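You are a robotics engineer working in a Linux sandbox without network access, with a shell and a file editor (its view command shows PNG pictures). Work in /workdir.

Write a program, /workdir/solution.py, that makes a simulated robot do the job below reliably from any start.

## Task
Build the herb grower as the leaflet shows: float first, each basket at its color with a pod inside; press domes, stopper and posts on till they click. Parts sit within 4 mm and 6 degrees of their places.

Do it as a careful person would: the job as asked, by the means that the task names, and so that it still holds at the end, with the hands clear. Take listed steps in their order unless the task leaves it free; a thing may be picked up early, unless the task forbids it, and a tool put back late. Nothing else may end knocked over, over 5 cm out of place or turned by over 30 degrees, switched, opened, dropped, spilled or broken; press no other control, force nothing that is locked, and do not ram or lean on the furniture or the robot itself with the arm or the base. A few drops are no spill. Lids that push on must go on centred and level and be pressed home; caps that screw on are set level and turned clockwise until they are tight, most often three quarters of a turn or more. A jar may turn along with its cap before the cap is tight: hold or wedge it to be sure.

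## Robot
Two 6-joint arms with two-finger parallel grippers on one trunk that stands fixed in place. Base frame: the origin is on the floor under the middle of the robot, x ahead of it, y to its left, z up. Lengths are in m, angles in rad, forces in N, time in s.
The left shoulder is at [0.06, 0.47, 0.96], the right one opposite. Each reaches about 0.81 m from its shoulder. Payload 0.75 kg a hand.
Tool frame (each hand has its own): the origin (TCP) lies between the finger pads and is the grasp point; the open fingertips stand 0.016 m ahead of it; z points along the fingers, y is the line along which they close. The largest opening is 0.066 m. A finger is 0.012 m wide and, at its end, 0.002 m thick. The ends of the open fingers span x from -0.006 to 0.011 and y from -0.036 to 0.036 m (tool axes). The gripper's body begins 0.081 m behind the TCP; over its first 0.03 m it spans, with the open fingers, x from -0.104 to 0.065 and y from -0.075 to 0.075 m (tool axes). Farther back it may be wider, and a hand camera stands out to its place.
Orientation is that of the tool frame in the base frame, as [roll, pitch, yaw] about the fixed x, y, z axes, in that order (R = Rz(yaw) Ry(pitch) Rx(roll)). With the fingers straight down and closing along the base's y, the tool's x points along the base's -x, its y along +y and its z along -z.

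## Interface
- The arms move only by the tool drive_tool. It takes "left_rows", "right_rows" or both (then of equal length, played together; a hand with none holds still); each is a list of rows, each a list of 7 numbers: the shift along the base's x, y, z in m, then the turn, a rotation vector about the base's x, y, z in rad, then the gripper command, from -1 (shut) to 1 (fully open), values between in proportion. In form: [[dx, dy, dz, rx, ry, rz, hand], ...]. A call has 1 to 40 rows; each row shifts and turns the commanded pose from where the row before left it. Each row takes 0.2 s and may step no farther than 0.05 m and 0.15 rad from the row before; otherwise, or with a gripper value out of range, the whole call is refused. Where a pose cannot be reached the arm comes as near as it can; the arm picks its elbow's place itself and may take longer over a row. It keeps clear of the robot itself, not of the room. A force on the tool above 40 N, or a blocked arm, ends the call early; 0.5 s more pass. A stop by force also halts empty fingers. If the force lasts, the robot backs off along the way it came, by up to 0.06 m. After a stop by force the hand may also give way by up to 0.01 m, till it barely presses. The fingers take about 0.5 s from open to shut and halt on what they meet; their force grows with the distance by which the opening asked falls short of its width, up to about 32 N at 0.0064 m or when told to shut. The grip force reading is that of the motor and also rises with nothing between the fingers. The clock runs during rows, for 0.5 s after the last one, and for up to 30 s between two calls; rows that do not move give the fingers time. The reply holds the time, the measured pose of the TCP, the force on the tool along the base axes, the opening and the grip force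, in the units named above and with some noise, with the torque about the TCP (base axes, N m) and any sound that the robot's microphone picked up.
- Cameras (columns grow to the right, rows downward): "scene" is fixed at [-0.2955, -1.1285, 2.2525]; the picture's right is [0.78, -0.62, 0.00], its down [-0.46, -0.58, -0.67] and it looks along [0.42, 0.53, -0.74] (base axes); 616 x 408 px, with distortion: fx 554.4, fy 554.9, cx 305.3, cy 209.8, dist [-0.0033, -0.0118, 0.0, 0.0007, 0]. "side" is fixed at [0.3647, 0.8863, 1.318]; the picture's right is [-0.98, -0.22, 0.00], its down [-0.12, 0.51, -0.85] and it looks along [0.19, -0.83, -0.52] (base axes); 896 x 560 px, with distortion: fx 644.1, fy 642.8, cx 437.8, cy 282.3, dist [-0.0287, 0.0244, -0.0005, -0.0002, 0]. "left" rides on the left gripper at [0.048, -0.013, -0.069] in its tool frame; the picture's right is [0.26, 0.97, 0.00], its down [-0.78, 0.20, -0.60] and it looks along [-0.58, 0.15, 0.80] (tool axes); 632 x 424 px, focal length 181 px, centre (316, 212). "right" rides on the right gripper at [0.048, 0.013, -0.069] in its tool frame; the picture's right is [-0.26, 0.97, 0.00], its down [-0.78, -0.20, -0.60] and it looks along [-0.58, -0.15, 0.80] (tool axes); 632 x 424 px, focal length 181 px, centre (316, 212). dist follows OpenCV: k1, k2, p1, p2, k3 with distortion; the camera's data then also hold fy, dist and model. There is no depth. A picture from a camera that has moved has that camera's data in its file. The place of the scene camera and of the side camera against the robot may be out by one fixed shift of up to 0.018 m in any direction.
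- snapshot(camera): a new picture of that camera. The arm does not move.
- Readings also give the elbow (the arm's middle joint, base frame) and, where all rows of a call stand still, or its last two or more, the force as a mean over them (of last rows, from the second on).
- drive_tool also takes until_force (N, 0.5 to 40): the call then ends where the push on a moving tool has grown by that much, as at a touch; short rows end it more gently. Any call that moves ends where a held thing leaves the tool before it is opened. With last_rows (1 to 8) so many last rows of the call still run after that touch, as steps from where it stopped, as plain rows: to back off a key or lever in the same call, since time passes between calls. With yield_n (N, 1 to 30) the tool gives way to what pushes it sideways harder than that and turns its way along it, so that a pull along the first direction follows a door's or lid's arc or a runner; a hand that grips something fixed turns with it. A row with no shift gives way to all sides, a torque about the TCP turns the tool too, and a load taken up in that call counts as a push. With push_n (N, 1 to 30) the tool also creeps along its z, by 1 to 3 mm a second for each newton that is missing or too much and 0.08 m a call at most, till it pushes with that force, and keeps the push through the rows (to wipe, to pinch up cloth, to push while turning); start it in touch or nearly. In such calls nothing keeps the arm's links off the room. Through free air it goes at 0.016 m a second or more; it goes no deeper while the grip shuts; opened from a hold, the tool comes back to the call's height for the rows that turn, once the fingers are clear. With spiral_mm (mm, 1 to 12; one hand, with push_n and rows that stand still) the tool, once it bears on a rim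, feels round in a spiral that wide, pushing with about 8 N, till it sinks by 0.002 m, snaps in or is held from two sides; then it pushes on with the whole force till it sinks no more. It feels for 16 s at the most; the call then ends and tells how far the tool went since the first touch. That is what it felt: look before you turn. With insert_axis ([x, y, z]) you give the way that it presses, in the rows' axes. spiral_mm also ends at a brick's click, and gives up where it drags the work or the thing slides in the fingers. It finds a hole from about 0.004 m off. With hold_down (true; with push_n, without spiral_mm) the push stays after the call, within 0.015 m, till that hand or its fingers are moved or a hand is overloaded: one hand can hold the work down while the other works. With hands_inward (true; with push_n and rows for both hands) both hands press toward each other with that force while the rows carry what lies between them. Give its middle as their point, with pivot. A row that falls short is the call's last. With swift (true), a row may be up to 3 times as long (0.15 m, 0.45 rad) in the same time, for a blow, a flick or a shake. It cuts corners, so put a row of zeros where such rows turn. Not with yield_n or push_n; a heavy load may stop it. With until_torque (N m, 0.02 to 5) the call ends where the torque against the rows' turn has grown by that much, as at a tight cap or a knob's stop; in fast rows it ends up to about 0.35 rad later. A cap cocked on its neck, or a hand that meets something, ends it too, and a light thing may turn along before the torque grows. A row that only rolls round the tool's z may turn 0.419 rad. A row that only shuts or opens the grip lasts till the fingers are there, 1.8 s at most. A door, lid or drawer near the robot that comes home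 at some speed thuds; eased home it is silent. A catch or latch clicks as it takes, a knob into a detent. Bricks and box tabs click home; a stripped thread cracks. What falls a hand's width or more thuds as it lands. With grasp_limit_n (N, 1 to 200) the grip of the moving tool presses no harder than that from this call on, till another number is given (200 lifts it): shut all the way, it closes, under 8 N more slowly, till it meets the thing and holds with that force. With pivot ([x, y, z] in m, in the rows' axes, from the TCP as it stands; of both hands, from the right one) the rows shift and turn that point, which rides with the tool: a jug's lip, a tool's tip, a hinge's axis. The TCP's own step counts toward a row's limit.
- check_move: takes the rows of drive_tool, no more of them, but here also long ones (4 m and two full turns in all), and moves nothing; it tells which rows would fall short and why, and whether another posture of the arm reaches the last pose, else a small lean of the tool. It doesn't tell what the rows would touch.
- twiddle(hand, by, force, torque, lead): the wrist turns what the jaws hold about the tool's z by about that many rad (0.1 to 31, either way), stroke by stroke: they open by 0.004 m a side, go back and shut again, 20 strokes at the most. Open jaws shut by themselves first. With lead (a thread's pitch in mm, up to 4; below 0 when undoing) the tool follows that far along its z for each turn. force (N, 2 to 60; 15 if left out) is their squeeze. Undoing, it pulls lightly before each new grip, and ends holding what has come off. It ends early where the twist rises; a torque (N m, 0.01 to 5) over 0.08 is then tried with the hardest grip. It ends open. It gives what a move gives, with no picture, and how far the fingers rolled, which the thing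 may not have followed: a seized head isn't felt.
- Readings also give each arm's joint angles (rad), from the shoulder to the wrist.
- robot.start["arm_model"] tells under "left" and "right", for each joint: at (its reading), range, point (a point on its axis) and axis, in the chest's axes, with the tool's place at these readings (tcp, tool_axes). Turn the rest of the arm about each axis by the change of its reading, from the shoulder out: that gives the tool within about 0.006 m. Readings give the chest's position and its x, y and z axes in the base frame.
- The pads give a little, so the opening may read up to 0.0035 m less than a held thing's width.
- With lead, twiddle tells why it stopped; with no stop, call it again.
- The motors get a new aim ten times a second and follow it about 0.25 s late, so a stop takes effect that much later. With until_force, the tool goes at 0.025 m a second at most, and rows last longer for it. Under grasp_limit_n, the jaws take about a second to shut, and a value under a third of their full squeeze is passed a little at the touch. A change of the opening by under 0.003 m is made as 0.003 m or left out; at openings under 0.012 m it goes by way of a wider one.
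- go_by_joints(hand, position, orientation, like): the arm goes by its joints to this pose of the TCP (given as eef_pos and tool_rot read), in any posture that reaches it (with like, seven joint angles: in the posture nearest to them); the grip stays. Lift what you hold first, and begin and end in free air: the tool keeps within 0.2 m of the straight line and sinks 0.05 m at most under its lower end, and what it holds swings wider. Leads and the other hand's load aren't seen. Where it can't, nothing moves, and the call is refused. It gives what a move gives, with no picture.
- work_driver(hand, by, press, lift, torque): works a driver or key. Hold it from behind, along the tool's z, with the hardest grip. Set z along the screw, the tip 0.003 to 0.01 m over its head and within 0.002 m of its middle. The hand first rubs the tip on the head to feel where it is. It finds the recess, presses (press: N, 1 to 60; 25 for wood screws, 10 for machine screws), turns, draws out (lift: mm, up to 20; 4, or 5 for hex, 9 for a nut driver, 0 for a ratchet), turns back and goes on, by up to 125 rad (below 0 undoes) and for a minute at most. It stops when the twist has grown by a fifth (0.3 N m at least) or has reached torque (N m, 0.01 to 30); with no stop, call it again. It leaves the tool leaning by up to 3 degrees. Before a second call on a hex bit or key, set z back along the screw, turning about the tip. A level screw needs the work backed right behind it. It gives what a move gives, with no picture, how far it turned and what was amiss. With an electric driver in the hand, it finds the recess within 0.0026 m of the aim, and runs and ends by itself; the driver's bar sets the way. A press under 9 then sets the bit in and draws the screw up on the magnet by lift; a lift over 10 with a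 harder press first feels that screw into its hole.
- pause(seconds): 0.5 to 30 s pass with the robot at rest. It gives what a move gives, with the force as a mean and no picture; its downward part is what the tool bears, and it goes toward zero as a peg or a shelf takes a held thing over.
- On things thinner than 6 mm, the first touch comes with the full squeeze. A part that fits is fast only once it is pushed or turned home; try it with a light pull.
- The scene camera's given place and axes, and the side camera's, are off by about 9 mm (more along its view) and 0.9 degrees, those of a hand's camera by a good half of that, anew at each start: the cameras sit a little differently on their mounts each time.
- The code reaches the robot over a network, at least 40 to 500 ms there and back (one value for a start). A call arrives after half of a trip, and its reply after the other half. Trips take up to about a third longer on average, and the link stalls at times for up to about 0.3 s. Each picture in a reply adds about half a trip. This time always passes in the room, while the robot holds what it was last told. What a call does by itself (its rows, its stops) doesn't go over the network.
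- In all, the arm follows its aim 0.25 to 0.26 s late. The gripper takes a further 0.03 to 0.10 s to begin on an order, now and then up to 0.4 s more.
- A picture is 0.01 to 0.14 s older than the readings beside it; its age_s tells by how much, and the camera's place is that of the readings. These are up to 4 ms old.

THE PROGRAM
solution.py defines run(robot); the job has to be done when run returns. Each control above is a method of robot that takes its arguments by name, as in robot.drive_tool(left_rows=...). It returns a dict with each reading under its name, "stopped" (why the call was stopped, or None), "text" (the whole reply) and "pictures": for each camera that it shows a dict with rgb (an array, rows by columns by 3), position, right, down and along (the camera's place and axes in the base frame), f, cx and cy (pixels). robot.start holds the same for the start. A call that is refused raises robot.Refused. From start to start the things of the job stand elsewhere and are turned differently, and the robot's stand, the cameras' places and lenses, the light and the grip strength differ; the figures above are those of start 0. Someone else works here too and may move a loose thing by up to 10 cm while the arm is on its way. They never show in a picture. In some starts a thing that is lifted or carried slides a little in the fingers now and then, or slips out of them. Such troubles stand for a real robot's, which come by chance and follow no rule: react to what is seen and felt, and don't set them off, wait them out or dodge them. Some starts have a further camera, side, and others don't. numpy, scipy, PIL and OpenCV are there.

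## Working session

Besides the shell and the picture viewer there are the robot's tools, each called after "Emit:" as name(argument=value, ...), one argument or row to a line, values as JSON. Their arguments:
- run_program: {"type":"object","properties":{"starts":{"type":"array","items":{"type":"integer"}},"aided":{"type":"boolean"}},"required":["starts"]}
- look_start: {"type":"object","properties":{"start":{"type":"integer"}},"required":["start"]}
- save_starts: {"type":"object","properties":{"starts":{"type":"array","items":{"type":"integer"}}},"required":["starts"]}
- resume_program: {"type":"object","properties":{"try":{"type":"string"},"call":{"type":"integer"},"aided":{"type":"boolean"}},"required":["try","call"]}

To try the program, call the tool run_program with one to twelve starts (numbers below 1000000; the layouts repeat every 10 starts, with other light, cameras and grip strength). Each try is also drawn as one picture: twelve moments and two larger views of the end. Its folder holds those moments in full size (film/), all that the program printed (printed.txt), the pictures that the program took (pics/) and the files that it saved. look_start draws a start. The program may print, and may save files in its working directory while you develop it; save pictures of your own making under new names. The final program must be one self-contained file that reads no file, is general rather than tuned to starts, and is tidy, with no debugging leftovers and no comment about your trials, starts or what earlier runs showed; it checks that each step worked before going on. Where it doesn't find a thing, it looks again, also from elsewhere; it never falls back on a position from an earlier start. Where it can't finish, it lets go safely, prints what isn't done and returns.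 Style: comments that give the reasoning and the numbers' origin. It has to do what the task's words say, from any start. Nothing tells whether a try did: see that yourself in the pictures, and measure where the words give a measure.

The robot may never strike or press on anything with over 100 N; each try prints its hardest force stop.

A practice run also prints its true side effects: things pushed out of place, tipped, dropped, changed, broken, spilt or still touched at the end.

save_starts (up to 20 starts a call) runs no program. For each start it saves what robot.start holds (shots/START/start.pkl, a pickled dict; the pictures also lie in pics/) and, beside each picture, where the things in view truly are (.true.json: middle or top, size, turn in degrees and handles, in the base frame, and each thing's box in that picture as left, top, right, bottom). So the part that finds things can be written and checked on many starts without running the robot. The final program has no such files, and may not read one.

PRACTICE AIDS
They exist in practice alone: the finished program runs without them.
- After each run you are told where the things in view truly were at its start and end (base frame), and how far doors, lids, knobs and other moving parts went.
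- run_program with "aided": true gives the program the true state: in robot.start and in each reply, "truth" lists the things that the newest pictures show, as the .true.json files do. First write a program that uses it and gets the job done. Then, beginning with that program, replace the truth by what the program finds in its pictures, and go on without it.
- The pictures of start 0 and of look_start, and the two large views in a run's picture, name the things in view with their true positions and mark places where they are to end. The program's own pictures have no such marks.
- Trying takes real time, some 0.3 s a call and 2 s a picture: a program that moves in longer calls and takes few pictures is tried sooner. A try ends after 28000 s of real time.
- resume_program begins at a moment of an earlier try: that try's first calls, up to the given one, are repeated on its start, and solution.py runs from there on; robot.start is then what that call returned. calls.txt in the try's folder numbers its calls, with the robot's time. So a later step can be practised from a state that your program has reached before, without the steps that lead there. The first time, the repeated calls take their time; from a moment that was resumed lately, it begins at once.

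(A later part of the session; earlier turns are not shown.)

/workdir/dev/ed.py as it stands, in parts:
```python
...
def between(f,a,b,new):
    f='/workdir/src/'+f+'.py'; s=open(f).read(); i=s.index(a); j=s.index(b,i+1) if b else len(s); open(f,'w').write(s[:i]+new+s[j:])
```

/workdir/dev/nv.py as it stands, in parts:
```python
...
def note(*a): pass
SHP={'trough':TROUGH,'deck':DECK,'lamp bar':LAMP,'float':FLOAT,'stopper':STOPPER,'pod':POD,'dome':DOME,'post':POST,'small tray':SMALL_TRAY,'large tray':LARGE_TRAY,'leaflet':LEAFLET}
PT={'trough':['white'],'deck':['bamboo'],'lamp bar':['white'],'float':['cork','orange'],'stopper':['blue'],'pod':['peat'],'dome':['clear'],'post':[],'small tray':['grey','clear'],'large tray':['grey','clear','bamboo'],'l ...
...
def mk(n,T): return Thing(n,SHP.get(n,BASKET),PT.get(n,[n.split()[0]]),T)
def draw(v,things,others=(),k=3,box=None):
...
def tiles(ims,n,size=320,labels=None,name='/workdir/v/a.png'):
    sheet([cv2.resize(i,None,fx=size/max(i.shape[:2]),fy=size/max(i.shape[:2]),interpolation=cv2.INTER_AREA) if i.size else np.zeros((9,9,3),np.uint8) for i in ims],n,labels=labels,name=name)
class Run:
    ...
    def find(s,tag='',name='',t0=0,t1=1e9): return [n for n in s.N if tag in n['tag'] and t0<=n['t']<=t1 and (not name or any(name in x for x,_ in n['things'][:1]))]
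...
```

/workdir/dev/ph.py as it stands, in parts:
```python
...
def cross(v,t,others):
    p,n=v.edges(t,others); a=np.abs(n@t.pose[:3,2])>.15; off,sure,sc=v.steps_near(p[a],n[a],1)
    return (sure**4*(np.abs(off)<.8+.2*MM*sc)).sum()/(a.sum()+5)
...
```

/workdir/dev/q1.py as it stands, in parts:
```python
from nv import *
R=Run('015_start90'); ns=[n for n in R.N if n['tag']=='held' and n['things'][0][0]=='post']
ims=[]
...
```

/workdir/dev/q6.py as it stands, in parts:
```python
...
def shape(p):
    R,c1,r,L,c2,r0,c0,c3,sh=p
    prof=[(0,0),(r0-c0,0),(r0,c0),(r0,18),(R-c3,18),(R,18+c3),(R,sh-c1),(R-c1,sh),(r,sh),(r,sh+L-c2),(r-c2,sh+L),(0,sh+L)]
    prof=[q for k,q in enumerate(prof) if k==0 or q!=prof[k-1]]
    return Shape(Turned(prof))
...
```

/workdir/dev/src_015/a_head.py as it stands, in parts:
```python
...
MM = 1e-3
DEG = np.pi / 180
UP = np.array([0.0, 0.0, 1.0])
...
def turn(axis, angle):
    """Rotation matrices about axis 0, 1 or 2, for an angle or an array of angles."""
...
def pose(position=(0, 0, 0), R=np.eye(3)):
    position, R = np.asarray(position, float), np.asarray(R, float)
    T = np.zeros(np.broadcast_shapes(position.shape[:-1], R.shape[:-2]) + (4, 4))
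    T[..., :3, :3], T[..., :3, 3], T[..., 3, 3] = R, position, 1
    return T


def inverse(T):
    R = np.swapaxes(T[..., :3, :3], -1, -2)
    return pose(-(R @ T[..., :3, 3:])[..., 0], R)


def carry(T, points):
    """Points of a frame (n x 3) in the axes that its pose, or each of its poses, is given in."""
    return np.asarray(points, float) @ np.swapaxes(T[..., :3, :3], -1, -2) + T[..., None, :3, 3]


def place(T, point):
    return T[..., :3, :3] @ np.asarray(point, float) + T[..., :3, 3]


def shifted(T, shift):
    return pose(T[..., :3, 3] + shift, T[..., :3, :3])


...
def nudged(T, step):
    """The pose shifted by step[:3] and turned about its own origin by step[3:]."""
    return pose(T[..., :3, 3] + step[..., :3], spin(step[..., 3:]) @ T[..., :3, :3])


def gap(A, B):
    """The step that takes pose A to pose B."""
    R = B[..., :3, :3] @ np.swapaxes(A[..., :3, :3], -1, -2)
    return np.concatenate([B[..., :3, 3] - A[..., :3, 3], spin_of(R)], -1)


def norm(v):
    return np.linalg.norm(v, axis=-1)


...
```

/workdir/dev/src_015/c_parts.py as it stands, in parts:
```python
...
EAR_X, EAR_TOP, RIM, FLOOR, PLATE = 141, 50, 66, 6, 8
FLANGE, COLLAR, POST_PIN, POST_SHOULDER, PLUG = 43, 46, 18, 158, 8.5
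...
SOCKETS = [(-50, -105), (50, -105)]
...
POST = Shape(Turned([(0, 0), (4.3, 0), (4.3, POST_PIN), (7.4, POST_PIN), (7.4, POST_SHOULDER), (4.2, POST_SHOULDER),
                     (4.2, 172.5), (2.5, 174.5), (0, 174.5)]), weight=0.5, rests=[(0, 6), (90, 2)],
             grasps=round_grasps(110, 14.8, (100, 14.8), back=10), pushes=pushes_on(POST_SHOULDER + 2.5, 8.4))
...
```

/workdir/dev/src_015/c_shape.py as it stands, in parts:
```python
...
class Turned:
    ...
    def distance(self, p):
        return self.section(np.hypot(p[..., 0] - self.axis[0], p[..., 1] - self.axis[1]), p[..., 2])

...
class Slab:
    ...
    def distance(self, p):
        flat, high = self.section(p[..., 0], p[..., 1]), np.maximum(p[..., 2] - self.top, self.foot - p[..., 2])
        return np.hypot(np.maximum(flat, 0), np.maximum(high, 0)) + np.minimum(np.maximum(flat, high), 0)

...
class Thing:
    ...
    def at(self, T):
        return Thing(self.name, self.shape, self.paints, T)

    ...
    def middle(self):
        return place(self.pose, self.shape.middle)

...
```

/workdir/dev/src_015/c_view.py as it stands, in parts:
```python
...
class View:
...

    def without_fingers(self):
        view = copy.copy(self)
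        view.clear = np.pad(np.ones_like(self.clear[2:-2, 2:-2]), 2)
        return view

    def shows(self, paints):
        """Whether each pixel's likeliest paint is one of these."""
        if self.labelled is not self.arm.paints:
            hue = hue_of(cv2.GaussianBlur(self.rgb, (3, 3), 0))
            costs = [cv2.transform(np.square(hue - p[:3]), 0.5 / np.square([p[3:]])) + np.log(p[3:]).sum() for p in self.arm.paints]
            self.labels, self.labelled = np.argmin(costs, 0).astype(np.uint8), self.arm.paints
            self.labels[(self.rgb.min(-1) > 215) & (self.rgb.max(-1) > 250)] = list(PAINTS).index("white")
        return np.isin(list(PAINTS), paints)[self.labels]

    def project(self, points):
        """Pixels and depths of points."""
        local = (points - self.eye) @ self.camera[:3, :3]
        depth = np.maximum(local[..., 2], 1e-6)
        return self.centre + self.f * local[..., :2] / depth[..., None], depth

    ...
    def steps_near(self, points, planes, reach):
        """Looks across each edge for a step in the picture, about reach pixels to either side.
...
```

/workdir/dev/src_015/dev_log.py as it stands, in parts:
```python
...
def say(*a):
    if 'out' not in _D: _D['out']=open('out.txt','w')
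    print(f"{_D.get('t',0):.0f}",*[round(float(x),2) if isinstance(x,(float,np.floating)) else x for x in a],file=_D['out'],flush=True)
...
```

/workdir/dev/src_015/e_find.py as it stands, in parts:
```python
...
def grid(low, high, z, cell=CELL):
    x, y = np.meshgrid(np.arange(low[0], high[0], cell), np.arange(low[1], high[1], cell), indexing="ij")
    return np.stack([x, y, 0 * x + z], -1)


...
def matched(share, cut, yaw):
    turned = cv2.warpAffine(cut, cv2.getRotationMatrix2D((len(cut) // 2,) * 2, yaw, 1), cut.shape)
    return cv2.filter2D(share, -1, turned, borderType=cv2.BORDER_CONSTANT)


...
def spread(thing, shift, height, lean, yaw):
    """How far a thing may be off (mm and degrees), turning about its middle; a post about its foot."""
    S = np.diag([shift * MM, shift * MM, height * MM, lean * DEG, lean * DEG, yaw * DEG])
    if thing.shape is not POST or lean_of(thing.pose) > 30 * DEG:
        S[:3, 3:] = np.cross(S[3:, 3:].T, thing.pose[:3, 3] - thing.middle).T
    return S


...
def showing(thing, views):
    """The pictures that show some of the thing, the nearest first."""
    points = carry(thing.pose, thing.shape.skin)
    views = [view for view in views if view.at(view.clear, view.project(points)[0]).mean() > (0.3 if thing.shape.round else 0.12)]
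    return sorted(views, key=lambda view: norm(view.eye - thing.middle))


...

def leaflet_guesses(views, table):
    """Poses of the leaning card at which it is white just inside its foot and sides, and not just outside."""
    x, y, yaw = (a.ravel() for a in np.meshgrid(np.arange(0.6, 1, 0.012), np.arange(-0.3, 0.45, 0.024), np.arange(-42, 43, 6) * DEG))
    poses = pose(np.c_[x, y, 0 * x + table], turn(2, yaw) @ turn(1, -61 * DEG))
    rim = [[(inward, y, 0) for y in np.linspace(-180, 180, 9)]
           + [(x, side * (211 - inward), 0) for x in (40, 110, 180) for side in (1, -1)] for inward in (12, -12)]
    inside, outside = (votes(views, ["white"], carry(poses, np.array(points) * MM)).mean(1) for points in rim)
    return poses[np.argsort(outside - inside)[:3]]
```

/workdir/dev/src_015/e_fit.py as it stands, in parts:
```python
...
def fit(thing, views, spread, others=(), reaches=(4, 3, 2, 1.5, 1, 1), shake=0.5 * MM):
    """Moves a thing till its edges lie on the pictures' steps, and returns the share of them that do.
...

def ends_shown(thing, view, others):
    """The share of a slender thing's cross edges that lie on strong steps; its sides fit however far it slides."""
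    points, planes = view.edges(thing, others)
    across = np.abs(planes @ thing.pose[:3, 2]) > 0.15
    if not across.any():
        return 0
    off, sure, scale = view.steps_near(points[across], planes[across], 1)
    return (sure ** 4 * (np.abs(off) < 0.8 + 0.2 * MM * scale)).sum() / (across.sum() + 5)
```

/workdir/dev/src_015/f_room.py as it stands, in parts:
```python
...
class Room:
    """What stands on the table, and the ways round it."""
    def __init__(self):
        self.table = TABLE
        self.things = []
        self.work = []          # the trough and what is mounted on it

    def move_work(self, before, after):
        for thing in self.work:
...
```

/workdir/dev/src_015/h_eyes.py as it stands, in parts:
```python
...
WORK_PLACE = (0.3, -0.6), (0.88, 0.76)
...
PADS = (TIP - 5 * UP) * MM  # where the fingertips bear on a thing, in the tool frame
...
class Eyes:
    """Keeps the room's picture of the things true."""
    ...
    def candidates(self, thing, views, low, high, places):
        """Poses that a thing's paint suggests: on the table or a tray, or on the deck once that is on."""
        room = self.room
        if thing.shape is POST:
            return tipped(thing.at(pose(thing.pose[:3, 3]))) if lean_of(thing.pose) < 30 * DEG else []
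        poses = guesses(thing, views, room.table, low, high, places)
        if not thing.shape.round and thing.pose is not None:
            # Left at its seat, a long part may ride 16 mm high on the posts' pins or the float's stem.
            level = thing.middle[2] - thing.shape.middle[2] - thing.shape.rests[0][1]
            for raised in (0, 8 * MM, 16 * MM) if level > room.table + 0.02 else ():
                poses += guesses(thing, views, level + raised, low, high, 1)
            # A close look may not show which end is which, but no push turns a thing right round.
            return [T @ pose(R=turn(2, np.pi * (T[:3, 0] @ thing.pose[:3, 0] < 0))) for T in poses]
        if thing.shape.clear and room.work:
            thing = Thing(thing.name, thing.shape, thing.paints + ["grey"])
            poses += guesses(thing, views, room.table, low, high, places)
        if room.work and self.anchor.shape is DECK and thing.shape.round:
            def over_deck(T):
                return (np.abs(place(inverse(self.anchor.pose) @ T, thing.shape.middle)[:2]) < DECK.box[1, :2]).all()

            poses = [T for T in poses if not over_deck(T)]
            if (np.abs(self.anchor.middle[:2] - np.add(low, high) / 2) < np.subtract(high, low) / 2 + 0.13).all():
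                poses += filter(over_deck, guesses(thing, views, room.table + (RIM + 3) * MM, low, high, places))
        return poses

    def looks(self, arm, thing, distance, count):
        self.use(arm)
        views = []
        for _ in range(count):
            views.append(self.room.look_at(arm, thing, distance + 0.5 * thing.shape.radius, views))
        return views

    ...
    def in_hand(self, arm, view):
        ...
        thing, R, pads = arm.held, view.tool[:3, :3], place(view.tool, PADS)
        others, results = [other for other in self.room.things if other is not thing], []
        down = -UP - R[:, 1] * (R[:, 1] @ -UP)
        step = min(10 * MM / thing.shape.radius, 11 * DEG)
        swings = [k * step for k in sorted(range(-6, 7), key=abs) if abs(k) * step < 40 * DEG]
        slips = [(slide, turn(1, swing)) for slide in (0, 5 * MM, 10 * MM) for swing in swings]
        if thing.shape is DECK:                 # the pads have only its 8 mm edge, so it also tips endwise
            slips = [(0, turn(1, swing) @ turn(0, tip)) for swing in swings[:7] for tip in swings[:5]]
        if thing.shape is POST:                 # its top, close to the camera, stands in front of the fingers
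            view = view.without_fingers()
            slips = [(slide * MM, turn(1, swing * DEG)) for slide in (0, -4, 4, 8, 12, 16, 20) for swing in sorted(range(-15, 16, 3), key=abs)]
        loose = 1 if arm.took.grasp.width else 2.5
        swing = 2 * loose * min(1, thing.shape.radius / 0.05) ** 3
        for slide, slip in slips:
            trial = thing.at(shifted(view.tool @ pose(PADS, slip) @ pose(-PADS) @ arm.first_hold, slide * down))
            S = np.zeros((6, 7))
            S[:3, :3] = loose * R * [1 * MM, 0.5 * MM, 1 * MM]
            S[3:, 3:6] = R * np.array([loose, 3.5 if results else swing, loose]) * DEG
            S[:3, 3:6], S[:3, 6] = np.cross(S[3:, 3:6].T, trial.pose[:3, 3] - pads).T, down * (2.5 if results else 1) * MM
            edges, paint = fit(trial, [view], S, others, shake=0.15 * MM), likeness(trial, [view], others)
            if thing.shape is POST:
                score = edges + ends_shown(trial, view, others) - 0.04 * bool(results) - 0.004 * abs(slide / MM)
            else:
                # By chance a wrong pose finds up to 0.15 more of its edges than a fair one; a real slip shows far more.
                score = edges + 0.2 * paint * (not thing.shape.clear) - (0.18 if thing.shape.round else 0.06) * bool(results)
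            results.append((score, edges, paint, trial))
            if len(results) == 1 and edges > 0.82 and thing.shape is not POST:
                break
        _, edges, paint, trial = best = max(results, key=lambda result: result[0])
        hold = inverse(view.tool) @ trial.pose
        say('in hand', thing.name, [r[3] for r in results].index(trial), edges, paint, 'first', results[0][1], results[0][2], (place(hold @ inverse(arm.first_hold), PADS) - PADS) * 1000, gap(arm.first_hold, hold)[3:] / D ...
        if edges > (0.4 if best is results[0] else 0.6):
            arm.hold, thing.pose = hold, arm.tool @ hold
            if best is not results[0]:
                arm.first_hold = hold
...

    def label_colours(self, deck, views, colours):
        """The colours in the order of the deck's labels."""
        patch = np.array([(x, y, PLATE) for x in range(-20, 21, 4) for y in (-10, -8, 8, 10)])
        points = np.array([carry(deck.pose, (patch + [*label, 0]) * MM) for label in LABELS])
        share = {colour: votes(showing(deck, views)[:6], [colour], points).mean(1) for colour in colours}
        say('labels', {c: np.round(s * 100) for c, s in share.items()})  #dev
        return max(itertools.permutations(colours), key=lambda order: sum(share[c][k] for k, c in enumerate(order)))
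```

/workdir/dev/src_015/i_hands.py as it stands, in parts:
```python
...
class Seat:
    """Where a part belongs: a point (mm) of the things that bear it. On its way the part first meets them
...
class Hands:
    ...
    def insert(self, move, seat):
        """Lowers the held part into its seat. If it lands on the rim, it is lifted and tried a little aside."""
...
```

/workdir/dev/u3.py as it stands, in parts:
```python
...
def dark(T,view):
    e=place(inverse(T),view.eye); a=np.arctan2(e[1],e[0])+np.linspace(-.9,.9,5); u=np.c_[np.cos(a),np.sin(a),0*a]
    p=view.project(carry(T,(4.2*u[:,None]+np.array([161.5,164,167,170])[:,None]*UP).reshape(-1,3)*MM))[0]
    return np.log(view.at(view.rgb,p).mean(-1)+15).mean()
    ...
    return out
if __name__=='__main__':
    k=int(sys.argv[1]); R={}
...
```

```bash
cd /workdir && cat > /tmp/e.py <<'EOF'
import sys; sys.path.insert(0,'dev'); from ed import *
# views in the tool frame
between('c_view','    def without_fingers(self):','    def shows(self','''    def from_tool(self):
        """The same picture in the tool's frame, where a held post keeps its place. Its top stands in
        front of the fingers, so they mask nothing."""
        view = copy.copy(self)
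        view.tool, view.camera = pose(), inverse(self.tool) @ self.camera
        view.eye, view.clear = view.camera[:3, 3], np.pad(np.ones_like(self.clear[2:-2, 2:-2]), 2)
        return view

''')
between('e_fit','def ends_shown(',None,'''def fit_post(post, views, spread, others=(), shake=0.5 * MM):
    """Fits a post, and returns a score and the share of its edges that fit. Its long sides fit however
    far it slides or tips toward the camera, so the edges of its lower pin, its foot and its tip count extra."""
    score = edges = fit(post, views, spread, others, (3, 2, 1.5, 1, 1), shake)
    for view in views:
        points, planes = view.edges(post, others)
        if len(points):
            off, sure, scale = view.steps_near(points, planes, 1)
            good = sure ** 2 * np.exp(-(off / (0.8 + 0.2 * MM * scale)) ** 2)
            part = np.digitize(carry(inverse(post.pose), points)[:, 2] / MM, (POST_PIN + 0.5, 50, 171))
            score += np.bincount(part, good, 4) / (np.bincount(part, None, 4) + 2) @ (1, 0.4, 0, 0.7) / len(views)
    return score, edges
''')
# in hand
sub('h_eyes','''        if thing.shape is POST:                 # its top, close to the camera, stands in front of the fingers
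            view = view.without_fingers()
            slips = [(slide * MM, turn(1, swing * DEG)) for slide in (0, -4, 4, 8, 12, 16, 20) for swing in sorted(range(-15, 16, 3), key=abs)]
''','')
sub('h_eyes','''            if thing.shape is POST:
                score = edges + ends_shown(trial, view, others) - 0.04 * bool(results) - 0.004 * abs(slide / MM)
            else:
                # By chance a wrong pose finds up to 0.15 more of its edges than a fair one; a real slip shows far more.
                score = edges + 0.2 * paint * (not thing.shape.clear) - (0.18 if thing.shape.round else 0.06) * bool(results)
''','''            # By chance a wrong pose finds up to 0.15 more of its edges than a fair one; a real slip shows far more.
            score = edges + 0.2 * paint * (not thing.shape.clear) - (0.18 if thing.shape.round else 0.06) * bool(results)
''')
sub('h_eyes',''' and edges > 0.82 and thing.shape is not POST:''',''' and edges > 0.82:''')
sub('h_eyes','''    def label_colours(''','''    def post_in_hand(self, arm, views):
        """Likewise for a post, which swings easily and looks much the same a little farther off. So
        it is always fitted afresh from all the ways it may have slipped since it was taken."""
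        views, down, results = [view.from_tool() for view in views], -arm.first_hold[:3, 2], []
        for slide, swing in itertools.product(range(-4, 21, 4), range(-15, 16, 3)):
            trial = arm.held.at(shifted(pose(PADS, turn(1, swing * DEG)) @ pose(-PADS) @ arm.first_hold, slide * MM * down))
            S = np.c_[np.diag([1 * MM, 0.5 * MM, 1 * MM, 1 * DEG, 2 * DEG, 1 * DEG]), np.r_[2.5 * MM * down, 0, 0, 0]]
            S[:3, 3:6] = np.cross(S[3:, 3:6].T, trial.pose[:3, 3] - PADS).T
            score, edges = fit_post(trial, views, S, shake=0.15 * MM)
            slid = (place(trial.pose @ inverse(arm.first_hold), PADS) - PADS) @ down / MM
            swung = gap(arm.first_hold, trial.pose)[4] / DEG
            results.append((score - 0.02 * min(abs(swung), 6) - 0.03 * np.clip(abs(slid) - 2, 0, 6), edges, trial.pose))
        score, edges, hold = max(results, key=lambda result: result[0])
        say('in hand post', len(views), score, edges, (place(hold @ inverse(arm.first_hold), PADS) - PADS) @ down / MM, gap(arm.first_hold, hold)[3:] / DEG, 'w', arm.opening * 1000)  #dev
        if edges > 0.4:
            arm.hold, arm.held.pose = hold, arm.tool @ hold
        return edges

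    def find_standing(self, post, views):
        """Whether a post still has its foot in its socket or ear. There it leans in its play, by up to
        8 degrees, and till it has clicked it stands 3 mm high."""
        others, results = [other for other in self.room.things if other is not post], []
        foot = shifted(post.seat.pose, 3 * MM * UP * (post.seat.clicks and not post.clicked))
        for x, y in itertools.product(np.arange(-7.5, 8, 1.5) * DEG, repeat=2):
            if np.hypot(x, y) < 8 * DEG:
                trial = post.at(nudged(foot, np.array([0, 0, 0, x, y, 0])))
                results.append((*fit_post(trial, views, spread(trial, 1.5, 1.5, 1, 1), others), trial.pose))
        score, edges, T = max(results, key=lambda result: result[0])
        say('standing', post.seat.name, score, edges, (T[:3, 3] - foot[:3, 3]) * 1000, T[:2, 2] / DEG)  #dev
        if edges > 0.62:
            post.pose = T
        return edges > 0.62

    def label_colours(''')
EOF
python /tmp/e.py; sed -n '/^def guesses/,/^def spread/p' src/e_find.py; sed -n '/^def votes/,/^def /p' src/e_find.py; grep -n "TROUBLE\|set down\|locate\|weak" runs/015_start92/out.txt | tail -30
```

```text
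def guesses(thing, views, table, low, high, places):
    """Poses at which the thing's outline holds much of its paint and little lies around it."""
    shape, ways, scores = thing.shape, [], []
    for lean, support in shape.rests:
        model = thing.at(shape.resting((table + support) * UP, lean))
        if shape.round:
            heights = table + support + np.ptp(carry(model.pose, shape.skin)[:, 2]) * np.array([0.3, 0.6, 0.88])
        else:
            heights = table + support + np.array([1 * MM, shape.solids[0].top - 1 * MM])
        layers = [(np.float32(votes(views, thing.paints, grid(low, high, z))), stencil(model, z)) for z in heights]
        yaws = np.arange(0.0, 360, 4 if not shape.round else 15 if np.sin(lean) > 0.1 else 360)
        ways.append(np.array([shape.resting(support * UP, lean, yaw * DEG) for yaw in yaws]))
        scores.append(np.array([np.mean([matched(share, cut, yaw) for share, cut in layers], 0) for yaw in yaws]))
    spots, found = grid(low, high, table), []
    best = np.max([own.max(0) for own in scores], 0)
    for _ in range(places):
        if best.max() < 0.05:
            break
        apart = 0.7 * min(shape.radius, 0.045) if shape.round else 0.07
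        near = norm(spots - spots[np.unravel_index(best.argmax(), best.shape)]) < apart
        best[near] = 0
        # Paint tells poorly which end is which, so each way of resting there gets its chance.
        for own_ways, own in zip(ways, scores):
            here = own[:, near]
            way, spot = np.unravel_index(np.argsort(-here, axis=None)[:60 * len(here)], here.shape)
            poses = shifted(own_ways[way], spots[near][spot])
            merit = here[way, spot] - (overhang(thing, poses, views) if shape.round else 0)
            for _ in range(4 if shape.round else 2):
                if np.isfinite(merit.max()):
                    found.append(poses[merit.argmax()])
                    axis = 2 if shape.round else 0
                    merit[poses[:, :3, axis] @ found[-1][:3, axis] > np.cos(25 * DEG if shape.round else 1.5)] = -np.inf
    return found


def matched(share, cut, yaw):
    turned = cv2.warpAffine(cut, cv2.getRotationMatrix2D((len(cut) // 2,) * 2, yaw, 1), cut.shape)
    return cv2.filter2D(share, -1, turned, borderType=cv2.BORDER_CONSTANT)


def overhang(thing, poses, views):
    """How far the thing would stick out of its paint at each pose, in mm on average. Only the table's
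    paint is surely behind it; any other may be something in front, and counts half."""
    points = carry(poses, thing.shape.skin[::len(thing.shape.skin) // 50 + 1])
    near, total = showing(thing.at(poses[0]), views)[:8], 0
    for view in near:
        pixels, depth = view.project(points)
        away = cv2.distanceTransform(np.uint8(~view.shows(thing.paints)), cv2.DIST_L2, 3)
        off = np.minimum(view.at(away, pixels) * depth / view.f / MM, 5) * view.at(view.clear, pixels)
        total += (off * (0.5 + 0.5 * view.at(view.shows(["table"]), pixels))).mean(1) / len(near)
    return total


def spread(thing, shift, height, lean, yaw):
def votes(views, paints, points):
    """For each point, the share of the pictures that show one of the paints there; near ones count more."""
    agree, total = 0, 0.3
    for view in views:
        pixels, depth = view.project(points)
        weight = view.at(view.clear, pixels) * (depth > 0.03) * 0.3 / np.maximum(norm(points - view.eye), 0.2)
        agree, total = agree + weight * view.at(view.shows(paints), pixels), total + weight
    return agree / total


def grid(low, high, z, cell=CELL):
1002:2234   weak post 0.34 0.3 [673.3 223.4 826.2]
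1003:2234   weak post 0.33 0.3 [676.2 227.8 830.6]
1004:2234   weak post 0.33 0.3 [680.7 226.5 829.2]
1005:2234   weak post 0.33 0.3 [685.1 227.8 829.3]
1006:2234   weak post 0.33 0.3 [687.5 240.3 825.8]
1007:2234   weak post 0.32 0.3 [681.  220.  827.6]
1008:2234   weak post 0.31 0.3 [689.5 224.  829.4]
1009:2234   weak post 0.29 0.3 [681.1 243.6 822.4]
1010:2234   weak post 0.29 0.3 [681.5 238.1 825.2]
1011:2234   weak post 0.28 0.3 [687.8 232.4 827.7]
1012:2234   weak post 0.28 0.3 [676.7 235.4 822.8]
1013:2234   weak post 0.27 0.3 [671.8 240.5 825. ]
1017:2332   weak post 0.37 0.3 [676.6 229.3 828.4]
1018:2332   weak post 0.38 0.3 [672.3 239.9 820.6]
1019:2332   weak post 0.37 0.3 [673.4 223.6 825.6]
1020:2332   weak post 0.36 0.3 [677.  236.5 822.8]
1021:2332   weak post 0.36 0.3 [677.  228.  828.6]
1022:2332   weak post 0.36 0.3 [680.9 243.1 821.6]
1023:2332   weak post 0.36 0.3 [693.3 231.7 826.5]
1024:2332   weak post 0.36 0.3 [675.  231.9 828.8]
1025:2332   weak post 0.36 0.3 [687.8 232.2 827.5]
1026:2332   weak post 0.36 0.3 [669.5 232.4 821.3]
1027:2332   weak post 0.36 0.3 [681.9 225.6 825.3]
1028:2332   weak post 0.35 0.3 [685.9 236.1 828.2]
1029:2332   weak post 0.35 0.3 [689.5 222.6 826.3]
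1030:2332   weak post 0.35 0.3 [685.4 226.9 826.5]
1031:2332   weak post 0.35 0.3 [681.9 221.2 825.3]
1032:2332   weak post 0.34 0.3 [689.6 240.2 827.7]
1033:2332   weak post 0.33 0.3 [680.9 238.1 829.1]
1054:2332 TROUBLE the post is nowhere to be seen
```

```bash
cd /workdir/dev && cat > u6.py <<'EOF'
from nv import *
ims=[];L=[]
for d,t0 in(('015_start92',2200),('015_start90',2150)):
    r=Run(d); ns=r.find('inspect','post',t0); ks=[]
    for n in ns:
        if n['t'] not in ks: ks.append(n['t'])
    print(d,[round(k) for k in ks],len(r.P))
    last=ns[-1]['pic']
    for k in (last-24,last-22,last-21,last-20,last-18,last-15):
        v=r.view(k); ims.append((255*(v.rgb/255.)**.8).astype(np.uint8)[:330,100:540]); L.append(f'{d[-2:]} {k}')
tiles(ims,4,480,L)
EOF
python u6.py
```

```text
015_start92 [2202, 2219, 2234, 2332] 288
015_start90 [2160, 2221, 2285, 2299, 2383, 2398, 2411, 2492, 2507, 2520, 2605, 2620, 2632, 2717, 2732, 2745, 2826, 2841, 2854, 2939, 2954, 2967, 3052, 3067, 3080, 3161] 460
```

View /workdir/v/a.png

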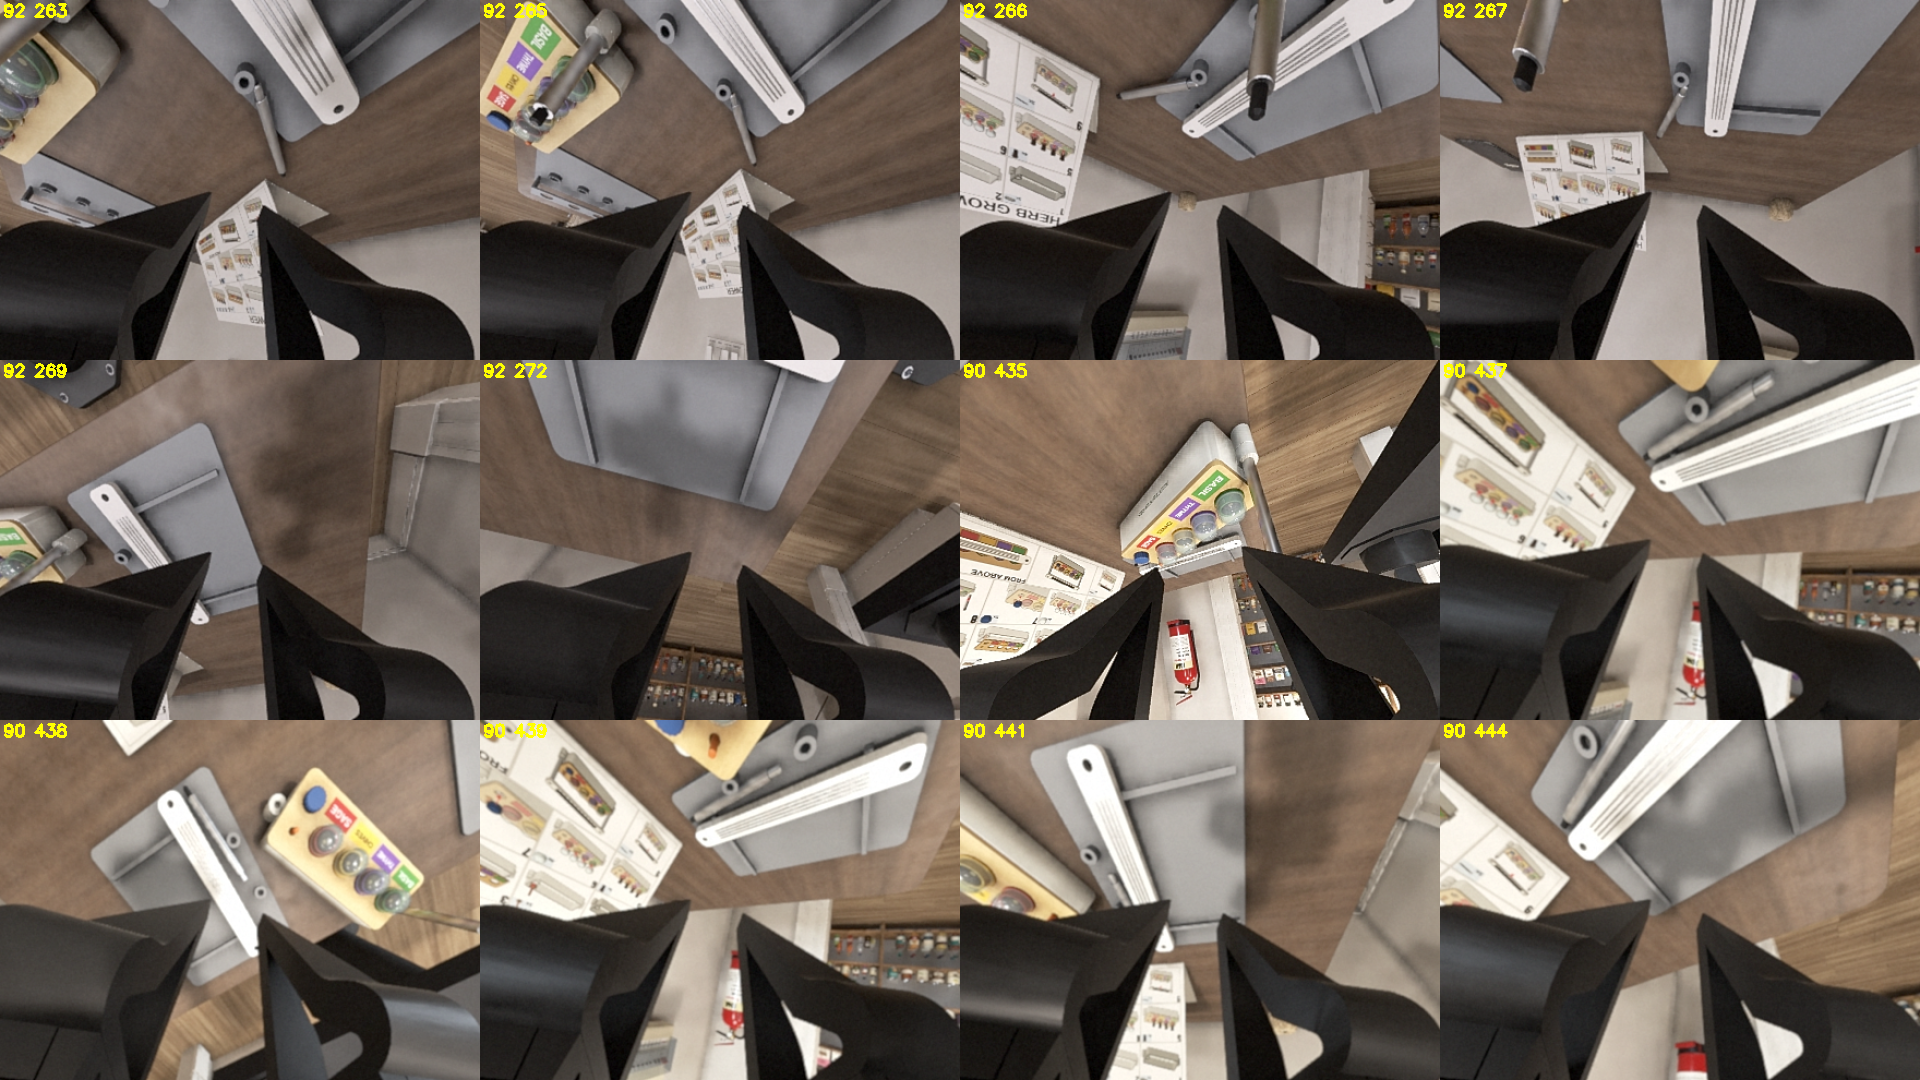

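```bash
cd /workdir && for r in runs/0{08,09,10,11,12,13,15}_start*; do f=$r/out.txt; [ -f $f ] || continue; s=$(awk '/=====/{n=$3" "$4} /left the tool/{printf "%s@%s; ", n, $1}' $f); [ -n "$s" ] && echo "${r#runs/} $s"; done; grep -n "^CELL" src/*.py; sed -n '/^def grid/,/^def guesses/p' src/e_find.py
```

```text
008_start30 deck @768; deck @768; 
008_start31 deck @781; deck @781; 
009_start33 purple basket@733; 
010_start44 yellow basket@729; 
012_start74 red basket@685; red basket@685; red basket@713; yellow basket@985; 
013_start104 yellow basket@687; 
015_start86 post @2012; 
015_start88 deck @387; deck @387; yellow basket@967; yellow basket@967; 
src/e_find.py:5:CELL = 3 * MM
def grid(low, high, z, cell=CELL):
    x, y = np.meshgrid(np.arange(low[0], high[0], cell), np.arange(low[1], high[1], cell), indexing="ij")
    return np.stack([x, y, 0 * x + z], -1)


def stencil(thing, z):
    """A level cut through a thing: above 0 within its outline, below 0 in a band around it."""
    half = CELL * np.ceil(thing.shape.radius / CELL + 5)
    solid = thing.distance(grid((-half, -half), (half + CELL / 2,) * 2, z)) < 1 * MM
    inside = np.zeros(solid.shape, np.uint8)
    cv2.drawContours(inside, cv2.findContours(np.uint8(solid), cv2.RETR_EXTERNAL, cv2.CHAIN_APPROX_NONE)[0], -1, 1, -1)
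    away = cv2.distanceTransform(1 - inside, cv2.DIST_L2, 5)
    band = (away > 1) & (away < 5.5)
    return np.float32(inside / max(inside.sum(), 1) - band / max(band.sum(), 1))


def guesses(thing, views, table, low, high, places):
```

```bash
cd /workdir && cat > /tmp/e.py <<'EOF'
import sys; sys.path.insert(0,'dev'); from ed import *
between('h_eyes','    def find_standing(','    def label_colours(','')
sub('h_eyes','''    def looks(self, arm''','''    def find_post(self, post, views, low, high):
        """Whether a post is in an area. One that stands has its foot in a socket or an ear and leans
        in their play, by up to 8 degrees; in an ear it stands 3 mm high till it has clicked."""
        others = [other for other in self.room.things if other is not post]
        leans = [np.array([0, 0, 0, x, y, 0]) * DEG for x, y in itertools.product(np.arange(-7.5, 8, 1.5), repeat=2) if np.hypot(x, y) < 8]
        feet = [shifted(seat.pose, 3 * MM * UP * seat.clicks) for seat in self.room.stands]
        feet = [foot for foot in feet if (low < foot[:2, 3]).all() and (foot[:2, 3] < high).all()
                and not any(other.shape is POST and norm(other.pose[:3, 3] - foot[:3, 3]) < 0.02 for other in others)]
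        for lying in (False, True):
            poses = lying_posts(views, self.room, others, low, high) if lying else [nudged(foot, lean) for foot in feet for lean in leans]
            results = [(0, 0, None)]
            for trial in map(post.at, poses):
                loose = spread(trial, 4, 3, 2, 2) if lying else spread(trial, 1.5, 1.5, 1, 1)
                results.append((*fit_post(trial, showing(trial, views)[:5], loose, others), trial))
            score, edges, trial = max(results, key=lambda result: result[0])
            if trial: say('find post', lying, score, edges, trial.pose[:3, 3] * 1000, trial.pose[:3, 2] / DEG)  #dev
            if edges > 0.62:
                post.pose = black_end_up(trial, views) if lying else trial.pose
                return True
        return False

    def looks(self, arm''')
sub('e_find','''def leaflet_guesses(''','''def lying_posts(views, room, others, low, high):
    """A post mirrors what is round it, so a lying one is found by its two long sides alone: in the
    pictures laid flat at the height of its axis, on the table, on a tray or across a tray's edge."""
    cell, found = 1.5 * MM, []
    sides = np.zeros((2, 101, 101), np.float32)
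    sides[0, 5:-5, 45], sides[1, 5:-5, 55] = 1 / 91, 1 / 91
    for height in room.table + np.array([7.4, 11.4, 15.4]) * MM:
        spots, runs, total = grid(low, high, height, cell), 0, 0.3
        for view in views:
            pixels, depth = view.project(spots)
            flat = cv2.remap(view.tone, np.float32(pixels), None, cv2.INTER_LINEAR)
            step = cv2.Sobel(flat, -1, 0, 1) + 1j * cv2.Sobel(flat, -1, 1, 0)
            weight = view.at(view.clear, pixels) * (depth > 0.03) * (0.2 / norm(spots - view.eye)) ** 2
            # Squared, a step's direction is the same from dark to light as from light to dark.
            runs, total = runs + weight * (step ** 2).sum(-1) / ((np.abs(step) ** 2).sum(-1) + 0.3 ** 2), total + weight
        runs *= (room.distance(spots + 3 * MM * UP, set(room.things) - set(others)) > 1 * MM) / total
        for yaw in range(0, 180, 3):
            along = np.float32(-(runs * np.exp(-2j * yaw * DEG)).real)
            both = np.minimum(*(matched(along, side, yaw) for side in sides))
            found.append((both.max(), spots.reshape(-1, 3)[both.argmax()], yaw * DEG))
    return [pose(spot, turn(2, yaw) @ turn(1, 90 * DEG)) @ pose(slide * MM * UP - POST.middle)
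            for _, spot, yaw in sorted(found, key=lambda one: -one[0])[:10] for slide in range(-24, 25, 8)]


def black_end_up(post, views):
    """A post's pose, turned end over end if its top pin, which is black, seems to be the paler one."""
    pins = carry(post.pose, np.array([[5, 9, 13], [162, 166, 170]]).reshape(-1, 1) * MM * UP)
    foot, top = sum(view.at(view.tone, view.project(pins)[0]).reshape(2, -1).mean(1) for view in showing(post, views)[:5])
    return post.pose if top < foot else post.pose @ pose(176 * MM * UP, turn(0, np.pi))


def leaflet_guesses(''')
sub('f_room','''        self.work = []          # the trough and what is mounted on it
''','''        self.work = []          # the trough and what is mounted on it
        self.stands = []        # the seats that can hold a post upright
''')
EOF
python /tmp/e.py; cd dev; cat > u7.py <<'EOF'
from nv import *
ims=[];L=[]
def stands(room):
    g=lambda n:[t for t in room.things if t.name==n]
    return [Seat('post',g('trough'),(x,0,EAR_TOP-POST_PIN),18,10,clicks=True) for x in(-EAR_X,EAR_X)]+[Seat('socket',g('large tray'),(*s,8),17.5,10) for s in SOCKETS]
def setup(r,n):
    room=Room(); room.things=[mk(*x) for x in n['room']]; room.table=n['table']; room.stands=stands(room); room.work=[t for t in room.things if t.name=='trough']
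    post=min([t for t in room.things if t.name=='post'],key=lambda t:norm(t.middle-place(n['things'][0][1],POST.middle)))
    return room,post,Eyes(room,list(r.arms.values()))
if __name__=='__main__':
  for d,ts in(('015_start92',(2219,2234,2332)),('015_start90',(2285,2299,2383,2398,2411))):
    r=Run(d)
    for t in ts:
        ns=r.find('inspect','post',t-1,t+1); V=[r.view(n['k']) for n in ns]; room,post,eyes=setup(r,ns[0])
        reach={2:.02,3:.13}.get(len(V)); spot=post.middle[:2]; area=(spot-reach-POST.radius,spot+reach+POST.radius) if reach else WORK_PLACE
        t0=time.time(); ok=eyes.find_post(post,V,*area); print(d,t,len(V),ok,round(time.time()-t0,1))
        if ok:
            v=showing(post,V)[0]; ims.append(draw(v,[post],room.things,box=15)); L.append(f'{d[-2:]} {t}')
  tiles(ims,4,400,L)
EOF
python u7.py
```

```text
find post False 1.2 0.44 [682.3 226.9 746.8] [ 3.4 -2.  57.2]
find post True 1.07 0.7 [556.3 272.4 746.1] [57.3  1.7  0.3]
015_start92 2219 2 True 5.6
find post False 1.2 0.37 [682.7 226.3 745.8] [-2.1 -7.5 56.8]
find post True 1.72 0.69 [846.4 162.  748. ] [-51.7  24.4   3.3]
015_start92 2234 3 True 8.8
find post False 1.22 0.46 [683.1 227.1 747.2] [ 1.2 -1.6 57.3]
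find post True 1.74 0.73 [839.3 165.4 751.8] [-51.8  24.4   1.1]
015_start92 2332 20 True 23.2
find post False 1.01 0.44 [625.4 273.3 746.5] [-3.2  5.4 56.9]
find post True 1.72 0.78 [554.4 284.5 755.3] [57.1  5.2  0.7]
015_start90 2285 2 True 7.0
find post False 1.26 0.46 [622.  270.8 747.1] [-3.4  5.4 56.9]
find post True 1.6 0.74 [554.3 284.1 756.5] [57.   5.3  0.7]
015_start90 2299 3 True 13.1
find post False 1.06 0.34 [625.2 273.7 746.6] [-1.9  6.7 56.9]
find post True 1.96 0.81 [556.1 284.2 754.2] [57.1  4.9 -0.2]
015_start90 2383 20 True 24.5
find post False 1.03 0.38 [626.4 273.1 748.1] [-0.7  2.7 57.2]
find post True 1.64 0.77 [555.  284.7 755.3] [57.1  5.1  0.8]
015_start90 2398 2 True 6.9
find post False 1.26 0.47 [621.9 270.8 747.1] [-3.4  5.5 56.9]
find post True 1.66 0.73 [554.2 284.2 756.1] [57.   5.3  0.6]
015_start90 2411 3 True 13.0
```

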